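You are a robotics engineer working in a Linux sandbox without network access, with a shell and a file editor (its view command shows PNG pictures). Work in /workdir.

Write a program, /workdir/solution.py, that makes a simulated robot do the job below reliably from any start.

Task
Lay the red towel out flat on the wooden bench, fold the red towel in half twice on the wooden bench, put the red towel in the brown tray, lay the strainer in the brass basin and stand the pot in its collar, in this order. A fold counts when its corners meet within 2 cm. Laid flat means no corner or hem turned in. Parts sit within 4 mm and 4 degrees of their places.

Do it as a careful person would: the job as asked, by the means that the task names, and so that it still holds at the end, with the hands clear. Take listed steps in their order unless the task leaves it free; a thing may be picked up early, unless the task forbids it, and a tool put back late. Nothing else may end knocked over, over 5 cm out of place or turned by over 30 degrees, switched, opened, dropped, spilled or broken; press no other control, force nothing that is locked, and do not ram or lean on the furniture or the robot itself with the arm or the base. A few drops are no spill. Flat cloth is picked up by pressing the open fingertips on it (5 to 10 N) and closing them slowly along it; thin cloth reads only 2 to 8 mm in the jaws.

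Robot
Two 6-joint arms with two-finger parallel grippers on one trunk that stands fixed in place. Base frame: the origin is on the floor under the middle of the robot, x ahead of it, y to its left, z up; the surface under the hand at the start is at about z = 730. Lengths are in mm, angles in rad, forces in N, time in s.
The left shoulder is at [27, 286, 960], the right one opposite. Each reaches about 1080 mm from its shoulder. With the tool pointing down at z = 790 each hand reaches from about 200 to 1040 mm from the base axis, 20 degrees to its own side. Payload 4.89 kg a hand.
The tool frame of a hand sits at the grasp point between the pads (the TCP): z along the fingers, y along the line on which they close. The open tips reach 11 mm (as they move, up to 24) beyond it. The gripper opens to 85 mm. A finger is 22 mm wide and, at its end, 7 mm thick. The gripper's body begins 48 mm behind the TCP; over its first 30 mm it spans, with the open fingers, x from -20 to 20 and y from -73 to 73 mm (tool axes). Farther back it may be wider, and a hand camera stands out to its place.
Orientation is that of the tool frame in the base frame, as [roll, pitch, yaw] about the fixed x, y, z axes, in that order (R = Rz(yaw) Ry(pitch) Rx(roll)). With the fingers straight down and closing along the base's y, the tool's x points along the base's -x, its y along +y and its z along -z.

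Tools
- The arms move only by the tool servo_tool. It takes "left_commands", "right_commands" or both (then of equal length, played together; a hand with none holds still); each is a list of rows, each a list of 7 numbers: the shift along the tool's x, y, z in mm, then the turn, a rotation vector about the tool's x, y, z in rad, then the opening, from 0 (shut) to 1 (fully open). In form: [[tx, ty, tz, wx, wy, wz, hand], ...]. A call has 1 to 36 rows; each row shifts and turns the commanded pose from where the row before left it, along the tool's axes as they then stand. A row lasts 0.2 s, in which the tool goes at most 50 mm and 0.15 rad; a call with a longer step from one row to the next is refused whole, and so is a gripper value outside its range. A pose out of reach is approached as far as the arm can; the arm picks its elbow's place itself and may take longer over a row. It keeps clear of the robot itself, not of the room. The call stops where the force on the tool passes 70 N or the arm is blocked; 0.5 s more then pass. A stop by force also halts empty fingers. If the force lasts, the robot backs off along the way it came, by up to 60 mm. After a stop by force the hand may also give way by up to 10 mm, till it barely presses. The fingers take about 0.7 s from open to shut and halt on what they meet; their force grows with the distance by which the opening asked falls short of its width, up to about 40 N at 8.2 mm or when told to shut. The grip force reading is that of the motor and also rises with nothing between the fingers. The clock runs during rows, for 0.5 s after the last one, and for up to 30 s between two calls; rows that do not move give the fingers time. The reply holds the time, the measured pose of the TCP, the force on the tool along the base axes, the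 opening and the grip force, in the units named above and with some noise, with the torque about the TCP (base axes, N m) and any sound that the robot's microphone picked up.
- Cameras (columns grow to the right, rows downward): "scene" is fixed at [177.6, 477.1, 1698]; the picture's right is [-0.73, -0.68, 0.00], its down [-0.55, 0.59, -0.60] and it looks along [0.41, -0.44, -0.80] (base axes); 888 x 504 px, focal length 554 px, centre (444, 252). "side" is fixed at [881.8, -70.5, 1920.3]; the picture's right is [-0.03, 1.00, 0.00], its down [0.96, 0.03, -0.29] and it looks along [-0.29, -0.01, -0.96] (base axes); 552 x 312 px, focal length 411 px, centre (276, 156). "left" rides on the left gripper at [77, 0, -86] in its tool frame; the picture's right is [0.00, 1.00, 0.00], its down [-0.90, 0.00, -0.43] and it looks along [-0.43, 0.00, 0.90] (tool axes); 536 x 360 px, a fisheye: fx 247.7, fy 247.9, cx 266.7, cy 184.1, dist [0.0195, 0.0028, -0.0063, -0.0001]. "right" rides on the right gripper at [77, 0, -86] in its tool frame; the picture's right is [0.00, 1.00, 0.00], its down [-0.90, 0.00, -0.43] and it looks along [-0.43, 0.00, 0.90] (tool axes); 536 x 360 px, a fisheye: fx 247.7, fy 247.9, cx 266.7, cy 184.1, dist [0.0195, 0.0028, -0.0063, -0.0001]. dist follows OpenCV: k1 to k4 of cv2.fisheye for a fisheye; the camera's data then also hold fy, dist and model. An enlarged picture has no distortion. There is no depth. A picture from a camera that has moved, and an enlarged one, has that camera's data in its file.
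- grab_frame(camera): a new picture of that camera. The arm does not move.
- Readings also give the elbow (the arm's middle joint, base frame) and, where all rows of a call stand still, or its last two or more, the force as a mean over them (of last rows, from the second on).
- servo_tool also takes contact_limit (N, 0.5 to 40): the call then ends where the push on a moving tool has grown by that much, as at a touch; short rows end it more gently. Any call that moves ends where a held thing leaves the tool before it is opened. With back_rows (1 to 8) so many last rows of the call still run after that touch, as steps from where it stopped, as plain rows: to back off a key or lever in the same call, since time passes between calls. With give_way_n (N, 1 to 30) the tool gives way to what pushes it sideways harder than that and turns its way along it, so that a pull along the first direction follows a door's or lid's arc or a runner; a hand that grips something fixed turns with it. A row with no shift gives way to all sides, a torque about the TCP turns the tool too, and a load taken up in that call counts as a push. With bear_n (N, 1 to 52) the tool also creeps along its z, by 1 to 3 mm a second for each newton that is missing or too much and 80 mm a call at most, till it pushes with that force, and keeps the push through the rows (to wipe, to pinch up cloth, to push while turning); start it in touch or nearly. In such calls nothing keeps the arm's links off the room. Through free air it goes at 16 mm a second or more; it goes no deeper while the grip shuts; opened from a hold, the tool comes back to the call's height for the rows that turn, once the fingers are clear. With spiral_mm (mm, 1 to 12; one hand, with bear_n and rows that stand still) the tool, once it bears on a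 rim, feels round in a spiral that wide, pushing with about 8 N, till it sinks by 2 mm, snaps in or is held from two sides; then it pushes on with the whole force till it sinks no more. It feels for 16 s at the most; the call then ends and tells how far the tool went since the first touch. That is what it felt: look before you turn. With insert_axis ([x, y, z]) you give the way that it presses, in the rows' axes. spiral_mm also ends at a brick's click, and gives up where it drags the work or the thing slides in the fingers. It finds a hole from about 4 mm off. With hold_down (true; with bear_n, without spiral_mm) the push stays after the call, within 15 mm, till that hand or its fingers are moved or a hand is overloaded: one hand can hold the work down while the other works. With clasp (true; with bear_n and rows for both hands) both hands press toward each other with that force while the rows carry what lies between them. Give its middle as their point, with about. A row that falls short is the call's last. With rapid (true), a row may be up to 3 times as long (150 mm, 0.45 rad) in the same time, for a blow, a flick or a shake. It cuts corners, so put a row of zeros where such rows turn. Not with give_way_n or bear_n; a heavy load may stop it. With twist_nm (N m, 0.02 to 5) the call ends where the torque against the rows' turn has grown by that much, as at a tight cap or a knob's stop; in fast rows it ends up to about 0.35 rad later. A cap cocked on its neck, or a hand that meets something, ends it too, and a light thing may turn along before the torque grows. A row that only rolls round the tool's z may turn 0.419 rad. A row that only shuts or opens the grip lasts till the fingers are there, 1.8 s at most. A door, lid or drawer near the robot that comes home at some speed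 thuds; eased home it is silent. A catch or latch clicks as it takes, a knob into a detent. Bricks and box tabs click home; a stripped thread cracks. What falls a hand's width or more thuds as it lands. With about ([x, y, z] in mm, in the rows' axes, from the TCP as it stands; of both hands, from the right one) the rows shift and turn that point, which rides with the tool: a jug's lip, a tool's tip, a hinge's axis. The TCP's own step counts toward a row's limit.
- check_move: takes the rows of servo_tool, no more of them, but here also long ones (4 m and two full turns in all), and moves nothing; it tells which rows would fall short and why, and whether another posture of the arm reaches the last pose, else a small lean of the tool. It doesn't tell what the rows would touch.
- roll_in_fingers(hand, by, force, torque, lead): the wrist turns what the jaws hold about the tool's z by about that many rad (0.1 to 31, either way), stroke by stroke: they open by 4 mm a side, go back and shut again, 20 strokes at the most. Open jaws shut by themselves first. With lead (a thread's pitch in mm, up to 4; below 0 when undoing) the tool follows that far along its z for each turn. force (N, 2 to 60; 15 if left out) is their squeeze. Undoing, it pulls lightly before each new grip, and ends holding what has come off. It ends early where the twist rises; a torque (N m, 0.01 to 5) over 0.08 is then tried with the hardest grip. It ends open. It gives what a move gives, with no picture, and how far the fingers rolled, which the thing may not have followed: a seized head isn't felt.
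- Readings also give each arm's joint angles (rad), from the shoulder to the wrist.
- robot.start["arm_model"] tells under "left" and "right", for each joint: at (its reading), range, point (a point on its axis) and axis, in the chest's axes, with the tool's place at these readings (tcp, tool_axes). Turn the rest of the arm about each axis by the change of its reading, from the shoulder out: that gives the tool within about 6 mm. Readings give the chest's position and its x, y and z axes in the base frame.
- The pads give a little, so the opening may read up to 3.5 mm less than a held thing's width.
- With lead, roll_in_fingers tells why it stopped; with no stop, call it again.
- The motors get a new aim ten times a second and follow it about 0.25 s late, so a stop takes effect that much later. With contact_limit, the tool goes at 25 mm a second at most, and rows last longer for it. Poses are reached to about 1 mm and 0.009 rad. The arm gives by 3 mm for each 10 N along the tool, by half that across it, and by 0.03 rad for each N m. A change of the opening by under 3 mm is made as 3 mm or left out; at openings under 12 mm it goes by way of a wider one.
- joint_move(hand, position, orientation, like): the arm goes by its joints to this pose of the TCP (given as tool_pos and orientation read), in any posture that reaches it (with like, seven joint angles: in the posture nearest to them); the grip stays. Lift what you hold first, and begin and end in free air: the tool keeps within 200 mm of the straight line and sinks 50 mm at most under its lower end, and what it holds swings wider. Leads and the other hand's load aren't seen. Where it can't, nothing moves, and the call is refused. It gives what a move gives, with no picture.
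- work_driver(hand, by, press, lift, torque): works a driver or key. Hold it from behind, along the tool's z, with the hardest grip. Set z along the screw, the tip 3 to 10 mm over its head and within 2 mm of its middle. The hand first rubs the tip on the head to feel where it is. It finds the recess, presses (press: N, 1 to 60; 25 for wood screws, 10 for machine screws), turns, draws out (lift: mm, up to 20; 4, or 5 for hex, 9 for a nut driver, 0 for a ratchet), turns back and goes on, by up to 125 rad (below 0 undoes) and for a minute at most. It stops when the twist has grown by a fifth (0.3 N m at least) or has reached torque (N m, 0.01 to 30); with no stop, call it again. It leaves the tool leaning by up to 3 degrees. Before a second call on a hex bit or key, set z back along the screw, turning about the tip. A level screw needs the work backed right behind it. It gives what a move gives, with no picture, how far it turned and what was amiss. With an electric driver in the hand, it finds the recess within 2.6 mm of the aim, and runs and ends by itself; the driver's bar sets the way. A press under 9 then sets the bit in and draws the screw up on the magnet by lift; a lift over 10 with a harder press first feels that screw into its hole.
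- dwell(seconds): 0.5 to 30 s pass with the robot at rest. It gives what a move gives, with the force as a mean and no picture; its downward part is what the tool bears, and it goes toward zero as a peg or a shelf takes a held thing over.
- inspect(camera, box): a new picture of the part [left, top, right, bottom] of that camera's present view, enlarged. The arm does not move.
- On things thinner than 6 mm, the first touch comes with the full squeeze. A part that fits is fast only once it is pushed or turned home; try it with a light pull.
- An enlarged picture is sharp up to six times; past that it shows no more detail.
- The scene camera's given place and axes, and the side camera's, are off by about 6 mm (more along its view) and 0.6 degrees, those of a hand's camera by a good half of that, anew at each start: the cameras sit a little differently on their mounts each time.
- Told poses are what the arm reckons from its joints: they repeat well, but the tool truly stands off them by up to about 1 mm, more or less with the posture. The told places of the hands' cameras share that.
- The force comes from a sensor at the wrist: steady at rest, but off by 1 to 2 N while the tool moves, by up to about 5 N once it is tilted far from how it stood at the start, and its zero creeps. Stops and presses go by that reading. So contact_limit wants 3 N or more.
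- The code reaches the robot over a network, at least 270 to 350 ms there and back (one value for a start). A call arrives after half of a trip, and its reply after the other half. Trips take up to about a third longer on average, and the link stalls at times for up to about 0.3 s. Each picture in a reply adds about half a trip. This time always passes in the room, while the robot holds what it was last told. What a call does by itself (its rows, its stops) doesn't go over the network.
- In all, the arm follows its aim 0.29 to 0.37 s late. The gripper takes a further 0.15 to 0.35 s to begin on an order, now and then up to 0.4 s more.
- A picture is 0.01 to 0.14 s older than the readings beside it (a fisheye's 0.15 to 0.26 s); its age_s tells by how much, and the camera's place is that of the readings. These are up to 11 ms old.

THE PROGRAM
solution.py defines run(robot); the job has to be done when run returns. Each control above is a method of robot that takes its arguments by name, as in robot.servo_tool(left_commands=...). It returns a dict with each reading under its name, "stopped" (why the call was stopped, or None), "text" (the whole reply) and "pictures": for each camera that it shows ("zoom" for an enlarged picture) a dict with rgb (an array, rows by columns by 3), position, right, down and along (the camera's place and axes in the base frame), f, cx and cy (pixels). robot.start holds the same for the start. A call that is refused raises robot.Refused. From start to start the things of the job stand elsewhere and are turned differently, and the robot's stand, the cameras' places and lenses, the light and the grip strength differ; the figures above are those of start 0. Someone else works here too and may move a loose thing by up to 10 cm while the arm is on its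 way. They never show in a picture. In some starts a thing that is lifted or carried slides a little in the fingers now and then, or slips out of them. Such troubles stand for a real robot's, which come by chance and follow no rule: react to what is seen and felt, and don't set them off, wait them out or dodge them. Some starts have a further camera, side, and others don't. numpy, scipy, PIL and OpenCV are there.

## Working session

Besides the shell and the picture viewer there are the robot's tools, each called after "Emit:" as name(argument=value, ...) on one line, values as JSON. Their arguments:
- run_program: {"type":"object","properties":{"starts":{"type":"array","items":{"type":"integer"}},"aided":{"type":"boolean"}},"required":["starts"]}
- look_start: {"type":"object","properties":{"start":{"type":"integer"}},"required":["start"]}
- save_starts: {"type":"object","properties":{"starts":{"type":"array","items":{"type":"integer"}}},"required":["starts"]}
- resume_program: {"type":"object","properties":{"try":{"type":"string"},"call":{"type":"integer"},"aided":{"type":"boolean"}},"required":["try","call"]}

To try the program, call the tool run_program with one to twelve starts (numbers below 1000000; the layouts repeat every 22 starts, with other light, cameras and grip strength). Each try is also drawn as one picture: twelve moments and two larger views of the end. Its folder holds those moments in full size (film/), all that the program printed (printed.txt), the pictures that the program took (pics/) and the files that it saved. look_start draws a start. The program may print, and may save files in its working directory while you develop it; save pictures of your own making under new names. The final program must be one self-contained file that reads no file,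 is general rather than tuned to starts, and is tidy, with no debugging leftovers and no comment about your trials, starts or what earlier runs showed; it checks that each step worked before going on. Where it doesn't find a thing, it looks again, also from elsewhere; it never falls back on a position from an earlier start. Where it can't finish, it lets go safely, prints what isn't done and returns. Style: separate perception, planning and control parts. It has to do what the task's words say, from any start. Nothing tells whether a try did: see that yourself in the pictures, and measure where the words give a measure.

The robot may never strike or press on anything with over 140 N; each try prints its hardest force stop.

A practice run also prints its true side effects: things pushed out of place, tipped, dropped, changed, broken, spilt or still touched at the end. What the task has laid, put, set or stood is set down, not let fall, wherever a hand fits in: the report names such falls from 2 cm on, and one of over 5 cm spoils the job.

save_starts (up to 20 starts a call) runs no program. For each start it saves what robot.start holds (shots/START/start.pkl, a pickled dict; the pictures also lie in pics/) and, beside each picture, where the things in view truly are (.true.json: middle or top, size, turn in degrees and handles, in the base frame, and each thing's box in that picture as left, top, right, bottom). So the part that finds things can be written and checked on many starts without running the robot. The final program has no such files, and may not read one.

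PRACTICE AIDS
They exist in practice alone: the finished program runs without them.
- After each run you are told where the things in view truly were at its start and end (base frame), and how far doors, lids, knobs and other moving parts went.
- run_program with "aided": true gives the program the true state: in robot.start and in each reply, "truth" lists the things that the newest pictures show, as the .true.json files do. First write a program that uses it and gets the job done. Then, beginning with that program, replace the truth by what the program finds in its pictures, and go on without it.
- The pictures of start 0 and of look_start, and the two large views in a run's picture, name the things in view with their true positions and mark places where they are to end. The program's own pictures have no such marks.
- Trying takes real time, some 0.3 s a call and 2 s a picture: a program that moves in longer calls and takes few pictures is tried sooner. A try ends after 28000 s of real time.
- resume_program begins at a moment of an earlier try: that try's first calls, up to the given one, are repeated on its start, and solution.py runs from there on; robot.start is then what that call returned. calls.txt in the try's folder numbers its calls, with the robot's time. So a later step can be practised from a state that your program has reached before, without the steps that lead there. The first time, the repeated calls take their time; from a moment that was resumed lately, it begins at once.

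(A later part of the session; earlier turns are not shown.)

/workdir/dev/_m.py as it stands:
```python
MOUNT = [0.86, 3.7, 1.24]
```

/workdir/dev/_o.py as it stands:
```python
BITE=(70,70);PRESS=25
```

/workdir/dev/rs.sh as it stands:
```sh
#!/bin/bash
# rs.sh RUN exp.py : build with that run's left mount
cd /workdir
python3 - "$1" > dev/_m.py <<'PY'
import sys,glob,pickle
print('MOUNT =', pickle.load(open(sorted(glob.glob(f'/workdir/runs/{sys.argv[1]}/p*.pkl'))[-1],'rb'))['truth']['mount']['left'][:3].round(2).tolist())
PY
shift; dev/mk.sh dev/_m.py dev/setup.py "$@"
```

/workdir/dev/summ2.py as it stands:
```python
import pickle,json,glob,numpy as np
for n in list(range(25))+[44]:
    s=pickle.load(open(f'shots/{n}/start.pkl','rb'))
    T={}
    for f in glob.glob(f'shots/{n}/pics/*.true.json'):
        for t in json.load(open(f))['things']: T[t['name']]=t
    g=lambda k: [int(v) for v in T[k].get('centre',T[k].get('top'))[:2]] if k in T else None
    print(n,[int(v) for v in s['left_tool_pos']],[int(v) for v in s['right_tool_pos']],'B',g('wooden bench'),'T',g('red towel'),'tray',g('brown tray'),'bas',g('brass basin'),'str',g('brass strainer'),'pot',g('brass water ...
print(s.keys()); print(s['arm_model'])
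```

```bash
cd /workdir && cat src/40_control* src/42_eyes* src/44_scene*
```

```text
# ---------------------------------------------------------------------------
# Control
# ---------------------------------------------------------------------------

def retry(times, step, recover):
    for remaining in reversed(range(times)):
        try:
            return step()
        except Trouble:
            recover()
            if not remaining:
                raise


class Arms:
    def __init__(self, robot, bench=None):
        self.robot, self.bench = robot, bench
        self.reading = robot.start
        self.aim = {}
        for hand in HANDS:
            xy = np.array(self.reading[hand + '_tool_pos'][:2])
            self.aim[hand] = Pose(xy, 0.0, easy_yaw(hand, xy), gap=min(self.opening(hand), FULL_GAP))

    def opening(self, hand):
        return self.reading[hand + '_finger_gap']

    def holds(self, hand, width):
        self.reading = self.robot.dwell(seconds=1.0)
        return self.opening(hand) > width

    def force(self, hand):
        return np.array(self.reading[hand + '_wrist_force'])

    def pose(self, hand):
        axes = Rotation.from_euler('xyz', self.reading[hand + '_orientation']).as_matrix()
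        tcp = np.array(self.reading[hand + '_tool_pos'])
        pose = self.aim[hand].but(yaw=easy_yaw(hand, tcp[:2])).with_axes(axes)
        return pose.shifted(tcp - pose.tcp())

    def poses(self, hands=HANDS):
        return {hand: self.pose(hand) for hand in hands}

    def waypoints(self, legs):
        way = {hand: [self.pose(hand)] for hand in HANDS if any(hand in leg.goals for leg in legs)}
        for leg in legs:
            goals = {hand: within_reach(hand, goal, self.bench) for hand, goal in leg.goals.items()}
            ends = {hand: (poses[-1], goals.get(hand, poses[-1])) for hand, poses in way.items()}
            count = leg.rows
            for start, goal in ends.values():
                change = goal.vector() - start.vector()
                count = max(count, np.linalg.norm(change[:3]) / leg.step, dist(start.tcp(), goal.tcp()) / max(leg.step, 45),
                            (abs(change[3]) + np.hypot(*change[4:6])) / 0.14)
            count = int(np.ceil(count))
            for hand, (start, goal) in ends.items():
                way[hand] += [start.toward(goal, (k + 1) / count) for k in range(count)]
        return way

    @staticmethod
    def row(start, goal):
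        back = start.axes().T
        turn = Rotation.from_matrix(back @ goal.axes()).as_rotvec()
        opening = 0.0 if goal.squeeze else np.clip(goal.gap / FULL_GAP, 0, 1)
        return [float(v) for v in (*back @ (goal.tcp() - start.tcp()), *turn, opening)]

    def can_go(self, legs):
        rows = {}
        for hand, poses in self.waypoints(legs).items():
            poses = [poses[int(k)] for k in np.linspace(0, len(poses) - 1, 25)]
            rows[hand + '_commands'] = list(map(self.row, poses, poses[1:]))
        return 'every row is in reach' in self.robot.check_move(**rows)['text']

    def go(self, *legs, **options):
        """Play the legs. Returns whether a touch that was asked for ended them."""
        way = self.waypoints([leg if isinstance(leg, Leg) else Leg(leg) for leg in legs])
        for first in range(0, max(map(len, way.values())) - 1, 36):
            part = {hand: poses[first:first + 37] for hand, poses in way.items()}
            rows = {hand + '_commands': list(map(self.row, poses, poses[1:])) for hand, poses in part.items()}
            try:
                self.reading = self.robot.servo_tool(**rows, **options)
            except self.robot.Refused as refusal:
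                raise Trouble(f'a move was refused: {refusal}') from refusal
            stopped = self.reading['stopped']
            short = 'out of reach' in self.reading['text']
            self.aim.update({hand: poses[0 if stopped or short else -1] for hand, poses in part.items()})
            if stopped and 'as much as was asked' in stopped:
                return True
            if short or stopped:
                raise Trouble(stopped or 'a pose was out of reach')
        return False

    def press(self, poses, newtons):
        """Set the fingertips down on the bench; returns the poses that push with that force."""
        free = {hand: self.force(hand)[2] for hand in poses}
        self.go(Leg(alter(poses, h=12), step=30), Leg(alter(poses, h=0.5), step=6))
        return {hand: pose.but(h=self.pose(hand).h + 0.3 * (self.force(hand)[2] - free[hand] - newtons))
                for hand, pose in poses.items()}


class Eyes:
    """The hand cameras. mount holds how far each sits off its told place: a shift, then a turn."""

    def __init__(self, robot, arms):
        self.robot, self.arms = robot, arms
        self.mount = {hand: np.zeros(6) for hand in HANDS}
        self.first = {hand: (robot.start['pictures'][hand], arms.pose(hand)) for hand in HANDS}

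    def finished(self, hand, picture):
        return dict(remounted(picture, self.mount[hand]), clear=clear_of_fingers(picture, self.arms.pose(hand)))

    def shift(self, hand, by):
        """Correct the camera's place by this much in the base frame, as the hand now stands."""
        picture, then = self.first[hand]
        axes = np.array([picture['right'], picture['down'], picture['along']])
        self.mount[hand][:3] += axes @ then.axes() @ self.arms.pose(hand).axes().T @ by

    def frame(self, hand):
        return self.finished(hand, self.robot.grab_frame(camera=hand)['pictures'][hand])

    def close_up(self, hand, points):
        """An enlarged picture that takes in these points."""
        (picture, then), now = self.first[hand], self.arms.pose(hand)
        pixels = project(picture, then.tcp() + (points - now.tcp()) @ now.axes() @ then.axes().T)
        size = np.array(picture['rgb'].shape[1::-1])
        low = np.clip(pixels.min(0), [60, 0], size - [120, 60])
        high = np.clip(pixels.max(0), low + 60, size - [60, 0])
        reply = self.robot.inspect(camera=hand, box=[int(v) for v in (*low, *high)])
        return self.finished(hand, reply['pictures']['zoom'])


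class Scene:
    """Where the bench, the tray and the brass parts were last seen."""

    def __init__(self, arms, eyes):
        self.arms, self.eyes = arms, eyes
        self.bench, self.tray, self.parts = None, None, {}

    def search(self, hand, poses, finders):
        """Look from one pose after another, till each of the finders has found its thing."""
        found = dict.fromkeys(finders)
        for pose in poses:
            self.arms.go({hand: pose})
            picture = self.eyes.frame(hand)
            found = {name: found[name] or finder(picture) for name, finder in finders.items()}
            if all(found.values()):
                return found
        raise Trouble('not in sight: the ' + ', the '.join(name for name in found if not found[name]))

    def over_bench(self, *places):
        return [eye_pose(self.bench.low + place[:2], 400, place[2]) for place in places]

    def find_bench(self):
        poses = [eye_pose(np.array(xy), 480, lean=-0.3) for xy in ((430, 330), (380, 120), (520, 540))]
        self.bench = self.arms.bench = self.search('left', poses, {'bench': find_bench})['bench']

    def find_tray(self):
        poses = self.over_bench((140, 350, 0), (250, 500, 0), (260, 300, -1))
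        self.tray = self.search('right', poses, {'tray': partial(find_tray, bench=self.bench)})['tray']

    def find_towel(self):
        poses = self.over_bench((300, 1020, 0), (300, 760, 0), (520, 950, 0))
        return self.search('left', poses, {'towel': partial(find_towel, bench=self.bench, tray=self.tray, res=2.0)})['towel']

    def find_parts(self, *parts):
        poses = self.over_bench((380, 350, 0), (470, 330, -1.3), (300, 480, 0), (480, 560, -1.3))
        finders = {part.name: partial(spot_part, bench=self.bench, part=part) for part in parts}
        self.parts.update(self.search('right', poses, finders))

    def survey(self):
        self.find_bench()
        self.find_parts(BASIN, STRAINER, POT)
        self.find_tray()

    def clearance(self, xy):
        return np.min([thing.clearance(xy) for thing in (self.tray, *self.parts.values())], 0)
```

```bash
cd /workdir && cat src/50_towel* src/70_run* dev/debug.py dev/x.sh dev/mk.sh dev/e45.py
```

```text
# ---------------------------------------------------------------------------
# The job: the towel
# ---------------------------------------------------------------------------

class TowelWork:
    """folds: how often the towel has been folded; turns: how often the open towel was laid down anew."""

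    def __init__(self, arms, eyes, scene):
        self.arms, self.eyes, self.scene, self.bench = arms, eyes, scene, scene.bench
        self.spot = self.last_held = work_spot(scene.bench, scene.tray, scene.parts.values())
        self.parked = {hand: Pose(self.spot + [-60, SIDE[hand] * 470], 250) for hand in HANDS}
        self.folds, self.turns, self.at_tray = 0, 0, False

    def hand_for(self, xy):
        return 'right' if stretch('left', Pose(xy, 0.0)) > 770 or xy[1] < self.spot[1] - 250 else 'left'

    def look_at(self, xy, yaw=0.0, aside=0.0):
        hand = 'left' if xy[1] > self.spot[1] - 250 else 'right'
        self.arms.go({**self.parked, hand: eye_pose(xy + [0, aside], 500 - abs(aside) / 3, yaw)})
        return find_towel(self.eyes.close_up(hand, circle(xy, 330)), self.bench, self.scene.tray)

    def look(self):
        towel = self.look_at(self.scene.tray.xy if self.at_tray else self.spot) or self.look_at(self.scene.find_towel().middle)
        for yaw in (0.0, np.pi / 2, -np.pi / 2):
            if towel and not towel.whole:
                towel = self.look_at((towel.outline.min(0) + towel.outline.max(0)) / 2, yaw)
        if not towel:
            raise Trouble('the towel is not in sight')
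        return towel

    def calibrate(self, towel):
        """Seen from one place with the hand turned half round, the towel shifts by twice the camera's error."""
        first, second = (self.look_at(towel.middle, yaw) for yaw in (-np.pi / 2, np.pi / 2))
        if first and second and first.whole and second.whole and dist(first.middle, second.middle) < 36:
            self.eyes.shift('left', np.r_[first.middle - second.middle, 0] / 2)

    def let_go(self, hands):
        self.arms.go(*letting_go(self.arms.poses(hands)))

    def recover(self):
        """Set down whatever is still held, and get the hands off the cloth."""
        arms = self.arms
        poses = {hand: pose for hand, pose in arms.poses().items() if arms.opening(hand) < 15 or pose.h < 40}
        if poses:
            shift = self.spot - np.mean([pose.xy for pose in poses.values()], 0)
            if any(pose.h > 40 for pose in poses.values()):
                over = {hand: pose.but(xy=pose.xy + shift, lean=(0, 0), gap=0.0) for hand, pose in poses.items()}
                arms.go(over, alter(over, h=35))
            self.let_go(poses)

    def take(self, pinches):
        arms = self.arms
        above = {hand: pinch.open(110) for hand, pinch in pinches.items()}
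        arms.go({**self.parked, **above})
        down = arms.press(above, PRESS)
        arms.go(down, Leg({hand: pinch.shut(down[hand].h) for hand, pinch in pinches.items()}, rows=10),
                {hand: pinch.shut(down[hand].h + 9) for hand, pinch in pinches.items()})
        if any(arms.opening(hand) <= 1.0 for hand in pinches):
            raise Trouble('the cloth was not caught')

    def trail(self, pinch, lift):
        hand = self.hand_for(pinch.xy)
        self.take({hand: pinch})
        self.arms.go({hand: pinch.shut(lift)}, *trail_path(hand, np.minimum(self.spot, self.bench.high - 310)))
        self.last_held, self.at_tray = self.arms.pose(hand).xy, False
        self.let_go([hand])

    def span(self):
        return dist(*(pose.xy for pose in self.arms.poses().values()))

    def spread(self, towel, pinches, slack):
        """Lay the towel down from these two pinches; with slack between them, draw it taut first."""
        arms, plan = self.arms, Spread(pinches, self.spot, towel.middle)
        self.take(plan.pinches)
        arms.go(alter(arms.poses(), h=90))
        if slack:
            arms.go(plan.raised())
            arms.go(plan.stretched(), contact_limit=4)
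        ready, swing_out, land = plan.fling(self.span() - 15 * slack)
        arms.go(*ready)
        arms.go(*swing_out, rapid=True)
        arms.go(*land)
        self.let_go(HANDS)

    def unfold(self, towel):
        tips = [tip for tip in towel.tips if self.scene.clearance(tip.xy) > 45 and not too_far(self.hand_for(tip.xy), tip.xy)]
        if len(tips) < 2:
            return self.trail(fetching(towel, self.scene), 430)
        hem, ends = best_hem(towel, tips), far_ends(tips)
        if hem or dist(ends[0].xy, ends[1].xy) > DIAGONAL:
            return self.spread(towel, [Pinch(tip.xy, tip.inward) for tip in hem or ends], slack=True)
        tip = max(tips, key=lambda tip: dist(tip.xy, self.last_held) + 150 * max(0, tip.cornerness - 0.15))
        return self.trail(Pinch(tip.xy, tip.inward).turned(0.0), 120)

    def stroke(self, strokes):
        """Make those of the strokes for which there is room."""
        strokes = [stroke for stroke in strokes if self.scene.clearance(stroke.ends()).min() > 35]
        for hand in HANDS:
            legs = [leg for stroke in strokes if self.hand_for(stroke.stand) == hand for leg in stroke.legs(hand)]
            if legs:
                self.arms.go({**self.parked, **alter(legs[0].goals, h=100)}, *legs)

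    def smooth(self, strokes):
        self.stroke(strokes)
        sheet = read_sheet(self.look())
        if not sheet:
            raise Trouble('the towel lies open no more')
        return sheet

    def sweep(self, sheet):
        """Sweep out the flaps on top for as long as that helps."""
        for margin in (18, 26, 18, 26):
            before, flaps = sheet, sorted(sheet.flaps_on_top()[:6], key=lambda flap: flap.xy[0])
            if flaps:
                sheet = self.smooth([sweeping(flap.xy - flap.outward * (max(flap.depth, 22) + margin), flap.outward)
                                     for flap in flaps])
            if before.missing - sheet.missing <= 0.3 * sum(flap.depth for flap in flaps):
                break
        return sheet

    def curls(self, towel, height):
        """A stroke for each corner that stands higher than this."""
        views = [self.look_at(towel.middle, aside=aside) for aside in (180, -180)]
        if not all(view and view.whole for view in views):
            raise Trouble('the towel is not where it was')
        standing = corner_heights(*views, parallax=360 / 440) > height
        return list(map(uncurling, towel.corners()[standing], towel.diagonals()[standing]))

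    def flatten(self, sheet):
        """Smooth the open towel. Returns it as it then lies, and whether that is flat and in place for folding."""
        sheet, leeway = self.sweep(sheet), min(self.turns, 5)
        if sheet.worst > 24 or abs(sheet.axes[1][1]) < 0.95 or dist(sheet.towel.middle, self.spot) > 70:
            return sheet, False
        curls = self.curls(sheet.towel, 11)
        for _ in range(2):
            if curls:
                sheet = self.smooth(curls)
                curls = self.curls(sheet.towel, 14 + leeway)
        return sheet, not curls and sheet.worst < 10 + leeway

    def fold(self, towel):
        arms = self.arms
        for plan in ways_to_fold(towel, self.folds + 1):
            legs = plan.legs()
            if arms.can_go([Leg(plan.both(0, 110)), Leg(plan.both(0, 0)), *legs, *letting_go(legs[-1].goals)]):
                self.take(plan.pinches)
                arms.go(*legs)
                self.folds += 1
                return self.let_go(HANDS)
        raise Trouble('the towel lies where it cannot be folded')

    def stow(self, packet):
        arms, scene, plan = self.arms, self.scene, Stowing(packet)
        scene.find_tray()
        self.take(plan.pinches)
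        arms.go(*plan.carried(scene.tray))
        scene.tray, self.at_tray = find_tray(self.eyes.frame('right'), self.bench) or scene.tray, True
        arms.go(*plan.laid(scene.tray))
        self.let_go(HANDS)
        arms.go({'left': self.parked['left']})
        scene.find_tray()

    def step(self):
        """Look at the towel and do the next thing that it needs. Returns whether it lies folded in the tray."""
        towel = self.look()
        if self.folds and not is_folded(towel, self.folds):
            self.folds = 0
        if self.folds == 2:
            if self.scene.tray.clearance(towel.outline).max() < -6:
                return True
            self.stow(towel)
        elif self.folds:
            self.fold(towel)
        elif sheet := read_sheet(towel):
            sheet, flat = self.flatten(sheet)
            if flat:
                self.fold(sheet.towel)
            else:
                self.turns += 1
                self.spread(sheet.towel, hem_to_turn(sheet), slack=False)
        else:
            self.unfold(towel)
        return False

    def do(self):
        self.calibrate(self.look())
        for _ in range(STEPS):
            try:
                if self.step():
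                    return
            except Trouble:
                self.recover()
        raise Trouble('the towel would not go as it should')


def run(robot):
    arms = Arms(robot)
    eyes = Eyes(robot, arms)
    scene = Scene(arms, eyes)
    scene.survey()
    TowelWork(arms, eyes, scene).do()
    brass = BrassWork(arms, eyes, scene)
    brass.stack(STRAINER)
    brass.stack(POT)

# ---- development hooks ----
import pickle, time
class Spy:
    def __init__(s, robot):
        s.r = robot; s.start = robot.start; s.Refused = robot.Refused; s.n = 0; s.truth = {}; s.state = robot.start; s.tag = ''; s.log = open('log.txt', 'w'); s.t0 = time.time(); s.note(robot.start)
        for cam in ('left', 'right', 'scene'):
            if cam not in s.start.setdefault('pictures', {}):
                o = robot.grab_frame(camera=cam); s.start['pictures'].update(o['pictures'])
                for t in o.get('truth') or []: s.truth[t['name']] = t
        if 'left_tool_pos' not in s.start:
            o = robot.dwell(seconds=.5); s.start.update({k: v for k, v in o.items() if k != 'pictures'})
    def note(s, o):
        for t in o.get('truth') or []: s.truth[t['name']] = t
        if 'left_tool_pos' in o: s.state = o
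        for k, p in (o.get('pictures') or {}).items():
            if o is s.start: break
            s.n += 1
            pickle.dump(dict(p, truth=dict(s.truth), state={k: v for k, v in s.state.items() if k not in ('pictures', 'truth')}), open(f'p{s.n:03d}_{s.tag}.pkl', 'wb'))
            t = s.truth.get('red towel', {})
            s.say(f'pic {s.n} {s.tag}', np.array(t.get('own_corners', []), int).tolist(), t.get('lies_open'), t.get('top_z'))
        return o
    def say(s, *a): print(*a, file=s.log, flush=True)
    def __getattr__(s, name):
        def call(**k):
            o = s.note(getattr(s.r, name)(**k))
            if name == 'servo_tool':
                ex = ' | '.join(l[:260] for l in o['text'].split('\n') if not l.startswith(('left_', 'right_', 'time', 'chest', 'left joints', 'right joints', 'truth')))
                s.say(f"  [{time.time()-s.t0:.0f}] t={o['time']}", *[f"{h[0]} {np.round(np.array(o[h+'_tool_pos'])-[0,0,730],1).tolist()} F{o[h+'_wrist_force']} g{o[h+'_finger_gap']}" for h in HANDS if h+'_commands' in k], ex)
            if name == 'servo_tool' and 'reach' in o['text']: s.say('   joints', o['left_joint angles'], o['right_joint angles'])
            if name == 'check_move': s.say('check', o['text'][:400].replace('\n', ' | '))
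            return o
        return call
_run = run
def run(robot):
    global SPY
    SPY = Spy(robot)
    try: _run(SPY)
    except Exception as e:
        import traceback; SPY.say(traceback.format_exc()); print('EXC', repr(e)[:150])
def corners(): return np.array(SPY.truth['red towel']['own_corners'])
def pic(cam, box=None, tag=''):
    SPY.tag = tag
    o = SPY.grab_frame(camera=cam) if box is None else SPY.inspect(camera=cam, box=[int(v) for v in box])
    return next(iter(o['pictures'].values()))
def _tagged(cls, names):
    for n in names:
        def mk(f, n):
            def g(self, *a, **k):
                SPY.tag = n; SPY.say('==', n)
                try: return f(self, *a, **k)
                except Trouble as e: SPY.tag = n+'X'; SPY.say('!!', n, e); raise
            return g
        if hasattr(cls, n): setattr(cls, n, mk(getattr(cls, n), n))
_tagged(TowelWork, ['trail', 'spread', 'stroke', 'curls', 'fold', 'stow'])

_tagged(BrassWork, ['try_to_stack', 'calibrate', 'grip', 'set_into', 'check_seat', 'stand_up'])
_tagged(Scene, ['find_bench', 'find_tray', 'find_parts'])
_NAMES = {'basin': 'brass basin', 'strainer': 'brass strainer', 'pot': 'brass water pot'}
def _fit(f):
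    def g(part, pictures, **k):
        r = f(part, pictures, **k); q = r.part; t = SPY.truth.get(_NAMES[q.name]); c = q.on_axis(q.height/2)
        SPY.say('fit', q.name, len(pictures), c.round(1), 'lean', np.degrees(q.lean).round(1), 'dfoot', (q.foot-part.foot).round(1), 'share %.2f' % r.share, t and ((c-t['centre']).round(1).tolist(), t['tilt']))
        return r
    return g
fit_part, fit_collar = _fit(fit_part), _fit(fit_collar)

_ei = Eyes.__init__
def _eyes_init(self, *a): _ei(self, *a); SPY.truth['mount'] = self.mount
Eyes.__init__ = _eyes_init
_tagged(TowelWork, ['calibrate', 'recover'])
def _bench(f):
    def g(self):
        f(self); b = self.bench
        SPY.truth.setdefault('wooden bench', {'top': [*(b.low + b.high) / 2, 730]})
    return g
Scene.find_bench = _bench(Scene.find_bench)

def _logged(name, show):
    f = globals()[name]
    def g(*a, **k):
        r = f(*a, **k); SPY.say('--', name, show(r, *a)); return r
    globals()[name] = g
_logged('corner_heights', lambda r, *a: r.round().ravel())
_logged('is_folded', lambda r, t, n: (n, r, t.size().round(), round(t.share, 3), round(Checks(t, 1).disorder(), 3)))
_logged('read_sheet', lambda r, t: (round(t.share, 2), r and [(int(f.depth), int(np.degrees(heading(f.outward))), 'T' * any(f is g for g in r.flaps_on_top())) for f in r.flaps]))
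#!/bin/bash
cd /workdir; echo "$3" > dev/_o.py; dev/rs.sh $1 dev/_o.py dev/$2.py; date +%T
#!/bin/bash
cd /workdir; cat src/*.py "$@" dev/debug.py > solution.py; python3 -m py_compile solution.py
def spread_(): K = corners(); return [(K[:, i] - (K[2, i] if i < 2 else 730)).astype(int).tolist() for i in range(3)] + [round(max(dist(a[:n], b[:n]) for a, b in combinations(K, 2))) for n in (2, 3)]
def zoom(tag, box=(167, 110, 367, 250)): pic('right', box, tag); print(tag, corners()[2, :2], *spread_(), SPY.truth['red towel']['top_z'], SPY.state['right_finger_gap'])
class Carry:
    def __init__(self, corners, goals):
        self.pinches, self.ends, self.strokes = {}, {}, []
        way = self.way = unit((goals - corners).sum(0))
        for k, hand in enumerate(HANDS):
            hem = unit(corners[1 - k] - corners[k]); goal = goals[k] + 9 * hem; bite = BITE[k]
            pinch = self.pinches[hand] = Pinch(corners[k] + 9 * hem, way, bite).turned(-0.5 * SIDE[hand])
            self.ends[hand] = Pose(goal - pinch.bite * way, 15, pinch.yaw, -TRAIL * way, 0.0)
            self.strokes.append(sweeping(goal + 4 * hem - max(72, bite + 12) * way, way, 0.05))
    def poses(self, share):
        poses = {}
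        for hand, pinch in self.pinches.items():
            start, end = pinch.shut(0), self.ends[hand]
            pose = start.toward(end, 0.3 - 0.3 * np.cos(np.pi * share) + 0.4 * share)
            poses[hand] = pose.but(h=pose.h + 0.42 * dist(start.xy, end.xy) * np.sin(np.pi * share), lean=end.lean * max(0, 2 * share - 1))
        return poses
    def legs(self, count=12): return [Leg(self.poses((k + 1) / count)) for k in range(count)]
def run(robot):
    w = setup(robot, MOUNT); a = w.arms; t = w.look(); C = t.corners(); plan = Carry(C[0, ::-1], C[1, ::-1])
    w.take(plan.pinches); zoom('took'); L = plan.legs(); a.go(*L[:6]); zoom('mid'); a.go(*L[6:]); zoom('end'); w.let_go(HANDS); zoom('open')
    w.stroke(plan.strokes); a.go(w.parked); c = corners()[:, :2].mean(0); near(w, c, 1.7, 'right', lean=.9); w.look(); print('swept', *spread_(), SPY.truth['red towel']['top_z'])
```

```bash
cd /workdir && cat src/24_brass* src/34_stack* src/60_brass*; cat dev/setup.py dev/rs.sh
```

```text
# ---------------------------------------------------------------------------
# Perception: the brass parts
# ---------------------------------------------------------------------------

@dataclass(frozen=True)
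class Part:
    """A round part. profile: radius and height from the foot up; seat and grip: the heights at
    which it bears the next part and to which the fingertips go; upset: its tilt when it has fallen."""
    name: str
    profile: tuple
    seat: float = 0.0
    grip: float = 0.0
    upset: float = 0.0
    foot: tuple = (0.0, 0.0, 0.0)
    lean: tuple = (0.0, 0.0)

    @property
    def height(self):
        return self.profile[-1][1]

    @property
    def radius(self):
        return max(self.profile)[0]

    @property
    def middle(self):
        return self.on_axis(max(self.profile)[1])

    @property
    def xy(self):
        return self.middle[:2]

    def place(self, points):
        return self.foot + points @ swing(self.lean).T

    def on_axis(self, height):
        return self.place(np.array([0, 0, height]))

    def clearance(self, xy):
        return np.linalg.norm(xy - self.xy, axis=-1) - self.radius

    def put(self, middle, lean):
        part = replace(self, lean=np.array(lean, float))
        return replace(part, foot=part.foot + (middle - part.middle))

    def seated_in(self, base):
        return replace(self, foot=base.on_axis(base.seat), lean=base.lean)

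    def rings(self):
        profile = np.vstack([np.linspace(a, b, int(dist(a, b) / 4) + 1, endpoint=False)
                             for a, b in zip(self.profile, self.profile[1:])] + [self.profile[-1]])
        return np.array([circle(np.zeros(2), radius, height - BENCH_Z, 90) for radius, height in profile])

    def surface(self):
        return self.place(np.vstack(self.rings()))


BASIN = Part('basin', ((56.8, 0), (61.5, 6.9), (68.1, 27.3), (69.2, 40)), seat=32)
STRAINER = Part('strainer', ((64, 0), (65.2, 2.8), (28.6, 2.8), (28.6, 18)), seat=3, grip=5, upset=0.35)
POT = Part('pot', ((23.2, 0), (25.2, 16.3), (35.6, 30.3), (39.9, 44.2), (36.5, 58.9), (21, 73.8), (20.7, 88.6),
                   (26.9, 96)), grip=71, upset=1.5)


def spot_part(picture, bench, part):
    """The part roughly where a picture from above shows it, or None."""
    h = max(part.profile)[1] + 4
    view = Map(picture, bench.low, bench.high, 2.0, h)
    brass = ndimage.binary_fill_holes((view.yellow > view.wood()[2] + 0.25) | (view.rgb[..., 1] > 228))
    score, xy = view.best_match(brass, part.put(np.zeros(3), (0, 0)).clearance)
    return part.put(at_height(xy, h), (0, 0)) if score > 0.55 else None


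def upsets(part):
    """The ways in which a part that has fallen about there may lie."""
    h = 3 + part.radius * np.sin(part.upset)
    return [part.put(at_height(part.xy, h), part.upset * way) for way in direction(np.arange(0, 6.2, np.pi / 6))]


def silhouette(part, picture):
    """The part's points that make its outline in a picture: in its own frame, in pixels, and the way out there."""
    rings = part.rings()
    pixels = project(picture, part.place(rings))
    outward = unit(np.roll(pixels, 1, 1) - np.roll(pixels, -1, 1))[..., ::-1] * [1, -1]
    outward *= np.sign((outward * (pixels - pixels.mean(1, keepdims=True))).sum(-1, keepdims=True))
    fine = (pixels - pixels.min((0, 1))) * 980 / np.ptp(pixels, axis=(0, 1)).max() + 10.5
    body = np.zeros((1000, 1000), np.uint8)
    for band in zip(fine, fine[1:]):
        cv2.fillConvexPoly(body, cv2.convexHull(np.vstack(band).astype(np.int32)), 1)
    column, row = np.moveaxis((fine + 2 * outward).astype(int), -1, 0)
    keep = (body[row, column] == 0) & sees(picture, pixels + 4 * outward) & sees(picture, pixels - 4 * outward)
    return rings[keep], pixels[keep], outward[keep]


def brass_edges(picture, pixels, outward, reach):
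    """How far outward of these pixels, within reach, the brass ends, and whether it is seen to end at all."""
    yellow = colour_layers(picture['rgb'])[2]
    yellow = np.clip(yellow - np.percentile(yellow[picture['clear'] > 0], 40), 0.08, 0.45)
    steps = np.arange(-reach - 3, reach + 3.1, 0.5)
    line = (pixels[:, None] + steps[:, None] * outward[:, None]).astype(np.float32)

    def slope(layer, blur):
        return ndimage.gaussian_filter1d(cv2.remap(layer, line, None, cv2.INTER_LINEAR), blur, axis=1, order=1)

    fall = -slope(yellow, 3) * sees(picture, line + 3 * outward[:, None]) * (1 - 0.4 * abs(steps) / steps[-1])
    rough = steps[np.argmax(fall, 1)]
    change = (slope(picture['rgb'].astype(np.float32), 1.5) ** 2).sum(-1) * (abs(steps - rough[:, None]) < 3.1)
    return (change ** 2 @ steps) / ((change ** 2).sum(1) + 1e-9), fall.max(1) > 0.015


def match_outline(part, picture, reach):
    """Points of the part's outline, the pixels where the brass ends near them, and the way out in mm a pixel."""
    size = dist(picture['position'], part.on_axis(part.height / 2)) / picture['f']
    points, pixels, outward = silhouette(part, picture)
    if len(points) < 20:
        raise Trouble(f'the {part.name} is out of view')
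    offset, found = brass_edges(picture, pixels, outward, reach / size)
    return points, pixels + offset[:, None] * outward, size * outward * found[:, None]


@dataclass
class Fit:
    """share: how much of the part's outline the pictures bear out."""
    part: Part
    share: float
    mount: np.ndarray = None


def fit_part(part, pictures, with_mount=False):
    """Move the part till its outline lies on the brass in all pictures; with_mount, the camera on its hand too."""
    leeway = np.array([10, 10, 3, 0.1, 0.1] + with_mount * [3.5, 3.5, 3.5, 0.006, 0.006, 0.006])

    def state(change):
        views = [remounted(picture, change[5:]) for picture in pictures] if with_mount else pictures
        return part.put(part.middle + change[:3], part.lean + change[3:5]), views

    def misses(change):
        moved, views = state(change)
        return [((project(view, moved.place(points)) - edge) * outward).sum(1)
                for view, (points, edge, outward) in zip(views, matches)]

    def cost(change, outlier):
        return np.r_[outlier * np.arctan(np.concatenate(misses(change)) / outlier), change / leeway]

    change = np.zeros(len(leeway))
    for reach in (14, 14, 7, 3, 2):
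        moved, views = state(change)
        matches = [match_outline(moved, view, reach) for view in views]
        change = optimize.least_squares(cost, change, args=(reach / 3,), x_scale=leeway, max_nfev=15).x
    share = min(((abs(miss) < 1) & outward.any(1)).mean() for miss, (_, _, outward) in zip(misses(change), matches))
    return Fit(state(change)[0], share, change[5:])


def still_there(part, picture):
    return match_outline(part, picture, 5)[2].any(1).mean() > 0.4


def fit_collar(strainer, pictures):
    """The strainer shifted to where the bright rim of its collar is; in the basin it has no outline of its own."""
    shifts = np.stack(np.meshgrid(*[np.arange(-8, 8.1, 0.8)] * 3), -1).reshape(-1, 3)
    rings = np.array([circle(np.zeros(2), radius, strainer.height - BENCH_Z, 36) for radius in (24.9, 27.3, 29.7)])
    ridge = np.zeros(len(shifts))
    for picture in pictures:
        pixels = project(picture, strainer.place(rings)[:, None] + shifts[:, None])
        inner, rim, outer = ndimage.map_coordinates(colour_layers(picture['rgb'])[0], pixels.T[::-1], order=1).T
        ridge += np.clip(rim - np.maximum(inner, outer), 0, 0.25).mean(1)
    return Fit(replace(strainer, foot=strainer.foot + shifts[np.argmax(ridge)]), 4 * ridge.max() / len(pictures))


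# ---------------------------------------------------------------------------
# Planning: the brass parts
# ---------------------------------------------------------------------------

def place_of(part, basin):
    strainer = STRAINER.seated_in(basin)
    return strainer if part.name == strainer.name else part.seated_in(strainer)


def in_line(part, others, yaw):
    """By how many mm the other parts reach into a slanting view of this one."""
    line = part.xy + np.outer([-90, 90], direction(yaw))
    return sum(max(0, part.radius + 10 - other.clearance(line).min()) for other in others)


def side_views(part, others, bench):
    """Two poses of the right hand that see the part at a slant, clearly and about square to each other."""
    middle = part.on_axis(part.height / 2)
    slant = 0.75 + (middle[2] - BENCH_Z) / 350
    poses = [eye_pose(middle[:2], 290 * np.cos(slant), yaw, slant, slant - 0.45).shifted([0, 0, middle[2] - BENCH_Z])
             for yaw in np.arange(-2.2, 0.9, 0.2)]

    def cost(pair):
        unfit = sum(abs(overreach('right', pose)) + (pose.yaw > 0.1 and pose.camera()[1] < bench.low[1] + 200)
                    for pose in pair)
        return 1000 * unfit + sum(in_line(part, others, pose.yaw) for pose in pair) + 60 * np.cos(pair[0].yaw - pair[1].yaw) ** 2

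    return min(combinations(poses, 2), key=cost)


def grip_pose(part, others):
    """The open fingers round the part's top, along its axis."""
    yaw = min(np.arange(-1.8, 0.9, 0.2), key=lambda yaw: in_line(part, others, yaw) + 5 * abs(yaw + 0.4))
    x, y, z = part.on_axis(part.grip)
    return Pose(np.array([x, y]), z - BENCH_Z, yaw, part.lean, 80.0)


def carried(part, start, end):
    """Where a held part is once the hand has gone from start to end."""
    turn = end.axes() @ start.axes().T
    return replace(part, foot=end.tcp() + turn @ (part.foot - start.tcp()),
                   lean=start.with_axes(turn @ swing(part.lean) @ TOOL_DOWN).lean)


def pose_to_set(part, pose, goal):
    """The pose in which the hand that now holds the part would hold it like goal."""
    turned = pose.tipped(np.subtract(goal.lean, part.lean))
    return turned.shifted(goal.foot - carried(part, pose, turned).foot)


def round_about(pose):
    """The pose, then those close round it, for a part that stops on the rim of its place."""
    ways = direction(np.pi / 3 * np.array([0, 3, 1, 4, 2, 5]))
    return [pose, *(pose.shifted(pose.axes()[:, :2] @ (3.5 * way)) for way in ways)]


def way_round(start, goal, radius, others):
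    """Places by way of which a load of this radius passes the other parts."""
    line, places = np.linspace(start, goal, 30)[3:-3], []
    for other in others:
        nearest = line[np.argmin(other.clearance(line))]
        lacking = radius + 22 - other.clearance(nearest)
        if lacking > 0:
            places.append(nearest + lacking * unit(nearest - other.xy))
    return places


def righting(pot):
    """The grip across the lip of a pot that lies on its side, then the poses that turn it upright in the air."""
    x, y, z = pot.on_axis(pot.height)
    footward, tilt = unit(pot.lean), np.hypot(*pot.lean)
    plans = []
    for angle, flip, turn in product((0.9, 1.15), (-np.pi, 0, np.pi), np.arange(-3, 3.1, 0.5)):
        grip = Pose(np.array([x, y]), z - BENCH_Z, heading(footward) + flip, (tilt - angle) * footward, 80.0).backed(-17)
        poses = [pose_to_set(pot, grip, pot.put(at_height(pot.xy, 66), share * pot.lean)) for share in (1, 0.7, 0.35, 0)]
        last, spin = poses[-1], Rotation.from_euler('z', turn).as_matrix()
        plans.append([grip, *poses, last.but(yaw=last.yaw + turn, lean=spin[:2, :2] @ last.lean)])

    def cost(poses):
        unfit = sum(abs(overreach('right', pose)) + (abs(wrist_roll('right', pose)) > 2.85) for pose in poses)
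        return 10 * unfit + 0.2 * abs(poses[-1].yaw - poses[-2].yaw) + np.hypot(*poses[-1].lean)

    return min(plans, key=cost)


# ---------------------------------------------------------------------------
# The job: the brass parts
# ---------------------------------------------------------------------------

class BrassWork:
    """The right hand does all of this."""

    def __init__(self, arms, eyes, scene):
        self.arms, self.eyes, self.scene, self.parts = arms, eyes, scene, scene.parts

    def pose(self):
        return self.arms.pose('right')

    def go(self, *poses, step=44.0, rows=1, **options):
        return self.arms.go(*(Leg({'right': pose}, step, rows) for pose in poses), **options)

    def others(self, *parts):
        return [other for other in self.parts.values() if all(other.clearance(part.xy) > 0 for part in parts)]

    def pictures_of(self, part):
        pictures, middle = [], part.on_axis(part.height / 2)
        for pose in side_views(part, self.others(part), self.scene.bench):
            self.go(pose)
            pictures.append(self.eyes.close_up('right', middle + 1.5 * (part.surface() - middle)))
        return pictures

    def measured(self, part, pictures, least=0.4, may_be_upset=False):
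        best = fit_part(part, pictures)
        if best.share < least and may_be_upset:
            best = max((fit_part(guess, pictures) for guess in upsets(part)), key=lambda fit: fit.share)
        if best.share < least:
            raise Trouble(f'the {part.name} is not where it was')
        return best.part

    def hover(self, grip):
        """Bring the open hand near this grip and take a picture from there."""
        over = grip.backed(55)
        self.go(over.but(h=max(over.h, 145)), over)
        return self.eyes.frame('right')

    def calibrate(self):
        strainer = self.parts['strainer']
        pictures = [*self.pictures_of(strainer), self.hover(grip_pose(strainer, self.others(strainer)))]
        self.go(self.pose().but(h=145))
        fit = fit_part(strainer, pictures, with_mount=True)
        if fit.share < 0.5 or np.linalg.norm(fit.mount[:3]) > 20:
            raise Trouble('the strainer is not where it was')
        self.parts['strainer'], self.eyes.mount['right'] = fit.part, fit.mount

    def grip(self, part, pose):
        width = 2 * part.profile[-1][0]
        if self.go(pose, step=5, contact_limit=6):
            raise Trouble(f'the fingers met the {part.name} from above')
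        self.go(pose.but(gap=width), pose.but(gap=width, squeeze=True), rows=3)
        if abs(self.arms.opening('right') - width) > 5:
            raise Trouble(f'the {part.name} was not caught')

    def lift(self, part, z):
        """Raise the held part till its foot is at z, and level it. Returns where it then is."""
        start = self.pose()
        goal = replace(part, foot=np.array([*part.foot[:2], z]), lean=np.zeros(2))
        self.go(start.shifted([0, 0, (z - part.foot[2]) / 2]), pose_to_set(part, start, goal), step=20)
        return carried(part, start, self.pose())

    def carry(self, part, pose, others):
        start = self.pose()
        places = [*way_round(start.xy, pose.xy, part.radius, others), pose.xy]
        self.go(*(start.but(xy=xy) for xy in places), pose, step=25)

    def lower(self, pose):
        if not self.go(pose, step=3, contact_limit=5):
            raise Trouble('there is nothing to set the part on')

    def let_go(self):
        pose = self.pose().but(gap=80.0, squeeze=False)
        self.go(pose.backed(5), rows=4)
        self.go(pose.backed(50), pose.backed(50).but(h=max(pose.h + 50, 145)))

    def stand_up(self, pot):
        grip, *turning = righting(pot)
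        self.measured(pot, [self.hover(grip)])
        self.grip(pot, grip)
        self.go(*(pose.but(gap=self.pose().gap, squeeze=True) for pose in turning), step=20)
        self.lower(self.pose().shifted([0, 0, -35]))
        self.let_go()

    def held_above(self, part, z):
        """Lift the part and see how it sits in the fingers. One picture cannot tell a slight lean."""
        seen = self.measured(self.lift(part, z), [self.eyes.frame('right')])
        if np.hypot(*seen.lean) < 0.07:
            seen = seen.put(seen.middle, (0, 0))
        return self.lift(seen, z) if seen.foot[2] < z - 5 else seen

    def set_into(self, part, base, others):
        depth = base.height - base.seat
        held = self.held_above(part, base.surface()[:, 2].max() + 4 + part.height - part.grip)
        seated = pose_to_set(held, self.pose(), part.seated_in(base))
        self.carry(part, seated.backed(depth + 6), others)
        if not still_there(self.parts['basin'], self.eyes.frame('right')):
            raise Trouble('the basin is not where it was')
        for pose in round_about(seated):
            self.go(pose.backed(depth + 6), step=5)
            self.lower(pose.backed(-7))
            if self.pose().h < seated.h + depth / 2:
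                return self.let_go()
            self.go(self.pose().backed(6), step=5)
        raise Trouble(f'the {part.name} would not go into the {base.name}')

    def check_seat(self, part):
        """Look at the part in its place. If it sits askew, grip it again."""
        basin = self.parts['basin']
        pictures = self.pictures_of(basin if part is STRAINER else place_of(part, basin))
        goal = place_of(part, self.measured(basin, pictures, 0.2))
        fit = (fit_collar if part is STRAINER else fit_part)(goal, pictures)
        if fit.share < 0.2:
            raise Trouble(f'the {part.name} is not seen in its place')
        self.parts[part.name] = fit.part
        if dist(fit.part.foot, goal.foot) > 3.2 or dist(fit.part.lean, goal.lean) > 0.06:
            grip = grip_pose(fit.part, [])
            self.hover(grip)
            self.grip(part, grip)
            raise Trouble(f'the {part.name} sits askew')

    def try_to_stack(self, part):
        self.scene.find_parts(*{BASIN, part, POT})
        if not self.eyes.mount['right'].any():
            self.calibrate()
        pictures = self.pictures_of(self.parts['basin'])
        basin = self.parts['basin'] = self.measured(self.parts['basin'], pictures)
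        base = basin if part is STRAINER else fit_collar(place_of(STRAINER, basin), pictures).part
        pictures = self.pictures_of(self.parts[part.name])
        loose = self.measured(self.parts[part.name], pictures, may_be_upset=True)
        if np.hypot(*loose.lean) > 0.8:
            self.stand_up(loose)
            raise Trouble(f'the {part.name} had fallen over')
        grip, others = grip_pose(loose, self.others(loose)), self.others(loose, base)
        loose = self.measured(loose, [*pictures, self.hover(grip)])
        self.grip(loose, grip)
        taken = self.pose()
        try:
            self.set_into(loose, base, others)
            self.check_seat(part)
        except Trouble:
            if self.pose().squeeze and self.arms.holds('right', 20):
                self.go(self.pose().backed(25), step=10)
                self.carry(part, taken.backed(35), others)
                self.lower(taken.backed(-15))
            raise

    def stack(self, part):
        retry(7, partial(self.try_to_stack, part), self.let_go)


def setup(robot, mount=None):
    T = SPY.truth
    if 'wooden bench' not in T: pic('left', None, 'cal')
    bx, by, _ = T['wooden bench']['top']; bench = Bench([bx, by]-BENCH_SIZE/2, [bx, by]+BENCH_SIZE/2)
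    a = Arms(robot, bench); eyes = Eyes(robot, a); scene = Scene(a, eyes); scene.bench = bench
    t = T.get('brown tray', {'centre': [bx-270, by-250], 'yaw': -90}); scene.tray = Tray(np.array(t['centre'][:2]), np.radians(t['yaw']+90))
    scene.parts['basin'] = BASIN.put(np.array(T.get('brass basin', {'centre': [bx-40, by-180, 755]})['centre']), (0, 0))
    if mount is not None: eyes.mount['left'][:3] = mount
    SPY.tag = 'look'
    return TowelWork(a, eyes, scene)
def sc(p, r=170, tag='sc'):
    P = SPY.start['pictures']['scene']; px = project(P, np.array(p, float)); k = r * P['f'] / dist(p, P['position'])
    pic('scene', [max(0, px[0]-k), max(0, px[1]-k), min(887, px[0]+k), min(503, px[1]+k)], tag)
def near(w, xy, yaw, hand='left', d=130, lean=.55):
    a = w.arms; P = Pose(np.zeros(2), 0, yaw, lean*direction(yaw))
    ray = P.axes() @ unit([-.12, 0, 1]); P = P.shifted(np.array([*xy, 735]) - (d+75)*ray - P.camera())
    a.go({hand: P.but(h=P.h+60)}, {hand: P}); SPY.tag = 'z'; return w.eyes.close_up(hand, circle(xy, 45, 5))
#!/bin/bash
# rs.sh RUN exp.py : build with that run's left mount
cd /workdir
python3 - "$1" > dev/_m.py <<'PY'
import sys,glob,pickle
print('MOUNT =', pickle.load(open(sorted(glob.glob(f'/workdir/runs/{sys.argv[1]}/p*.pkl'))[-1],'rb'))['truth']['mount']['left'][:3].round(2).tolist())
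PY
shift; dev/mk.sh dev/_m.py dev/setup.py "$@"
```

```bash
cd /workdir && cat dev/e36.py dev/st.py dev/ed.py; tail -5 runs/074_start129/calls.txt; cat runs/074_start129/printed.txt; ls runs/074_start129; python3 dev/summ2.py | head -22
```

```text
STEPS = 13
def st(tag, c, r=90, z=740): sc([*c[:2], z], r, tag); SPY.say('ST', tag, corners().astype(int).tolist())
def _fold(self, towel):
    arms = self.arms; n = str(self.folds + 1)
    for plan in ways_to_fold(towel, self.folds + 1):
        if self.folds and Stowing.FAR < 0: plan.way = -plan.way
        legs = plan.legs()
        if arms.can_go([Leg(plan.both(0, 110)), Leg(plan.both(0, 0)), *legs, *letting_go(legs[-1].goals)]):
            SPY.say('ST', 'pre' + n, corners().astype(int).tolist()); self.take(plan.pinches)
            SPY.say('GAP', [(h[0], arms.opening(h), p.xy.round().tolist()) for h, p in plan.pinches.items()])
            pic('right', None, 'took' + n); SPY.say('ST', 'took' + n, corners().astype(int).tolist()); arms.go(legs[0]); st('hang' + n, towel.middle, 200, 820); arms.go(*legs[1:]); self.folds += 1
            self.let_go(HANDS); return
    raise Trouble('the towel lies where it cannot be folded')
TowelWork.fold = _fold
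class Done(Exception): pass
_stow = TowelWork.stow
def _stow2(self, t):
    st('pre3', t.middle, 150); _stow(self, t); t = self.look(); is_folded(t, 2); st('end', t.middle, 150); raise Done
TowelWork.stow = _stow2
def run(robot):
    Stowing.FAR = 1 - 2 * (int(robot.start['pictures']['scene']['position'][0] * 10) % 2); SPY.say('FAR', Stowing.FAR)
    arms = Arms(robot); eyes = Eyes(robot, arms); scene = Scene(arms, eyes); scene.survey()
    TowelWork(arms, eyes, scene).do()
import sys,re,numpy as np
from itertools import combinations
for d in sys.argv[1:]:
    print(d[5:],end=' ')
    for l in open(d+'/log.txt'):
        if l.startswith('FAR'): print(l.strip(),end='')
        if l.startswith('GAP'): print('  gaps',[g[1] for g in eval(l[4:])],end='')
        if l.startswith('-- is_folded'): print('  ',re.sub(r'np\.\w+\(|array\(|[()]|np\.| |_','',l[13:].strip()),end='')
        if not l.startswith('ST '): continue
        tag=l.split()[1]; K=np.array(eval(l[l.index('[['):]))-[0,0,730]
        if tag=='pre1':
            c=K[:,:2]-K[:,:2].mean(0); idx=[np.argmax(c@s) for s in ([-1,-1],[-1,1],[1,1],[1,-1])]; print('\n flat z',K[idx,2].tolist(),end='')
        K=K[idx]
        if tag.startswith('pre'): P=K
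        if tag=='pre2': print('\n f1 near',(K[0]-K[1]).tolist(),'far',(K[3]-K[2]).tolist(),end='')
        if tag in('pre3','end'): print('\n',{'pre3':'f2'}.get(tag,tag),*[k+str((K[:,i]-(K[2,i] if i<2 else 0)).tolist()) for i,k in enumerate('xyz')],'planar %.0f 3d %.0f'%tuple(max(np.linalg.norm((a-b)[:n]) for a,b in combinations(K,2)) for n in (2,3)),end='')
        if tag in('took2','took3'): print('  took',(K-P)[:,0].tolist(),end='')
        if tag.startswith('hang'): print('  hang',K[:,2].tolist(),end='')
    print()
def sub(f, a, b):
    f = '/workdir/src/' + f
    s = open(f).read(); assert s.count(a) == 1, (f, a, s.count(a)); open(f, 'w').write(s.replace(a, b))
def between(f, a, b, new):
    f = '/workdir/src/' + f
    s = open(f).read(); assert s.count(a) == 1, (f, a, s.count(a)); i = s.index(a); j = s.index(b, i + 1) if b else len(s); open(f, 'w').write(s[:i] + new + s[j:])
148 512.3 s servo_tool
149 517.4 s servo_tool
150 517.8 s inspect
151 522.7 s servo_tool
152 523.0 s inspect
took [701. -77.] [-216, -216, 0, -7] [15, 22, 0, -5] [22, 4, 3, 7] 217 217 767.0 3.2
mid [701. -77.] [-142, -142, 0, -6] [9, 17, 0, -5] [89, 71, 3, 7] 143 166 834.0 3.2
end [701. -77.] [-55, -65, 0, -6] [4, 12, 0, -5] [32, 17, 3, 7] 66 68 782.0 3.2
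open [701. -77.] [-7, -35, 0, -6] [5, 18, 0, -5] [26, 24, 3, 7] 39 45 776.0 23.6
swept [-4, -19, 0, -7] [0, 15, 0, -3] [19, 22, 3, 10] 24 31 759.0
calls.txt
film
film.png
log.txt
p001_look.pkl
p002_took.pkl
p003_mid.pkl
p004_end.pkl
p005_open.pkl
p006_z.pkl
p007_z.pkl
pics
printed.txt
solution.py
0 [581, 152, 1004] [378, -630, 1019] B [728, -120] T [654, 333] tray [451, -402] bas [680, -301] str [707, -528] pot [827, -356] [0, 0, 0]
1 [546, 123, 984] [517, -431, 1087] B [728, -270] T [614, 176] tray [455, -458] bas [698, -500] str [824, -709] pot [838, -556] [0, 0, 0]
2 [607, 106, 1036] [321, -707, 1010] B [678, -270] T [581, 140] tray [416, -580] bas [656, -464] str [655, -636] pot [812, -636] [0, 0, 0]
3 [555, 77, 1066] [341, -701, 1014] B [678, -270] T [548, 148] tray [410, -521] bas [643, -453] str [672, -623] pot [804, -517] [0, 0, 0]
4 [506, 313, 1089] [686, -211, 1012] B [828, -20] T [759, 406] tray [549, -268] bas [783, -236] str [791, -408] pot [932, -419] [0, 0, 0]
5 [585, 176, 1055] [649, -371, 1038] B [628, -170] T [515, 289] tray [355, -435] bas [586, -349] str [646, -577] pot [743, -405] [0, 0, 0]
6 [551, 100, 1006] [368, -703, 1028] B [678, -270] T [550, 152] tray [420, -506] bas [657, -364] str [648, -606] pot [810, -588] [0, 0, 0]
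7 [472, -35, 1002] [479, -543, 1020] B [628, -370] T [537, 93] tray [343, -623] bas [590, -547] str [601, -719] pot [723, -694] [0, 0, 0]
8 [589, 121, 1065] [570, -498, 1009] B [678, -270] T [627, 179] tray [401, -517] bas [622, -408] str [714, -660] pot [821, -514] [0, 0, 9]
9 [643, 70, 990] [339, -694, 1033] B [728, -270] T [589, 153] tray [451, -518] bas [705, -394] str [690, -613] pot [826, -633] [0, 0, 0]
10 [523, 199, 1073] [511, -353, 1072] B [678, -170] T [560, 224] tray [404, -455] bas [641, -263] str [698, -571] pot [798, -407] [5, 0, 0]
11 [557, 48, 1050] [340, -741, 1001] B [678, -320] T [530, 144] tray [418, -618] bas [637, -505] str [643, -744] pot [758, -595] [0, 0, 0]
12 [559, 36, 1020] [331, -728, 985] B [728, -320] T [595, 97] tray [456, -517] bas [679, -539] str [680, -711] pot [834, -720] [0, 0, 0]
13 [560, -18, 1005] [416, -858, 989] B [678, -320] T [591, 122] tray [399, -509] bas [655, -453] str [634, -756] pot [774, -618] [0, 4, 0]
14 [473, -39, 1008] [318, -734, 986] B [628, -320] T [494, 95] tray [362, -573] bas [592, -478] str [586, -686] pot [744, -608] [0, 0, 0]
15 [557, 55, 1023] [642, -479, 1052] B [678, -270] T [558, 185] tray [399, -504] bas [629, -437] str [658, -650] pot [813, -542] [0, 0, 13]
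16 [649, 132, 1001] [635, -390, 1091] B [678, -170] T [547, 225] tray [419, -445] bas [645, -373] str [640, -529] pot [827, -474] [0, 0, 13]
17 [557, 60, 1027] [555, -477, 1075] B [728, -270] T [575, 161] tray [453, -531] bas [701, -401] str [707, -705] pot [872, -617] [0, 4, 11]
18 [560, 0, 1078] [536, -592, 1004] B [628, -270] T [496, 198] tray [374, -524] bas [606, -479] str [604, -651] pot [742, -665] [0, 0, 0]
19 [560, 30, 1076] [162, -778, 1003] B [678, -370] T [622, 61] tray [391, -663] bas [657, -512] str [628, -723] pot [787, -681] [0, 0, 0]
20 [645, 37, 1013] [611, -520, 1066] B [628, -320] T [521, 123] tray [371, -543] bas [591, -486] str [617, -677] pot [779, -635] [0, 0, 13]
21 [550, 105, 1055] [351, -681, 984] B [728, -220] T [590, 205] tray [448, -450] bas [704, -419] str [717, -655] pot [860, -576] [0, 0, 0]
```

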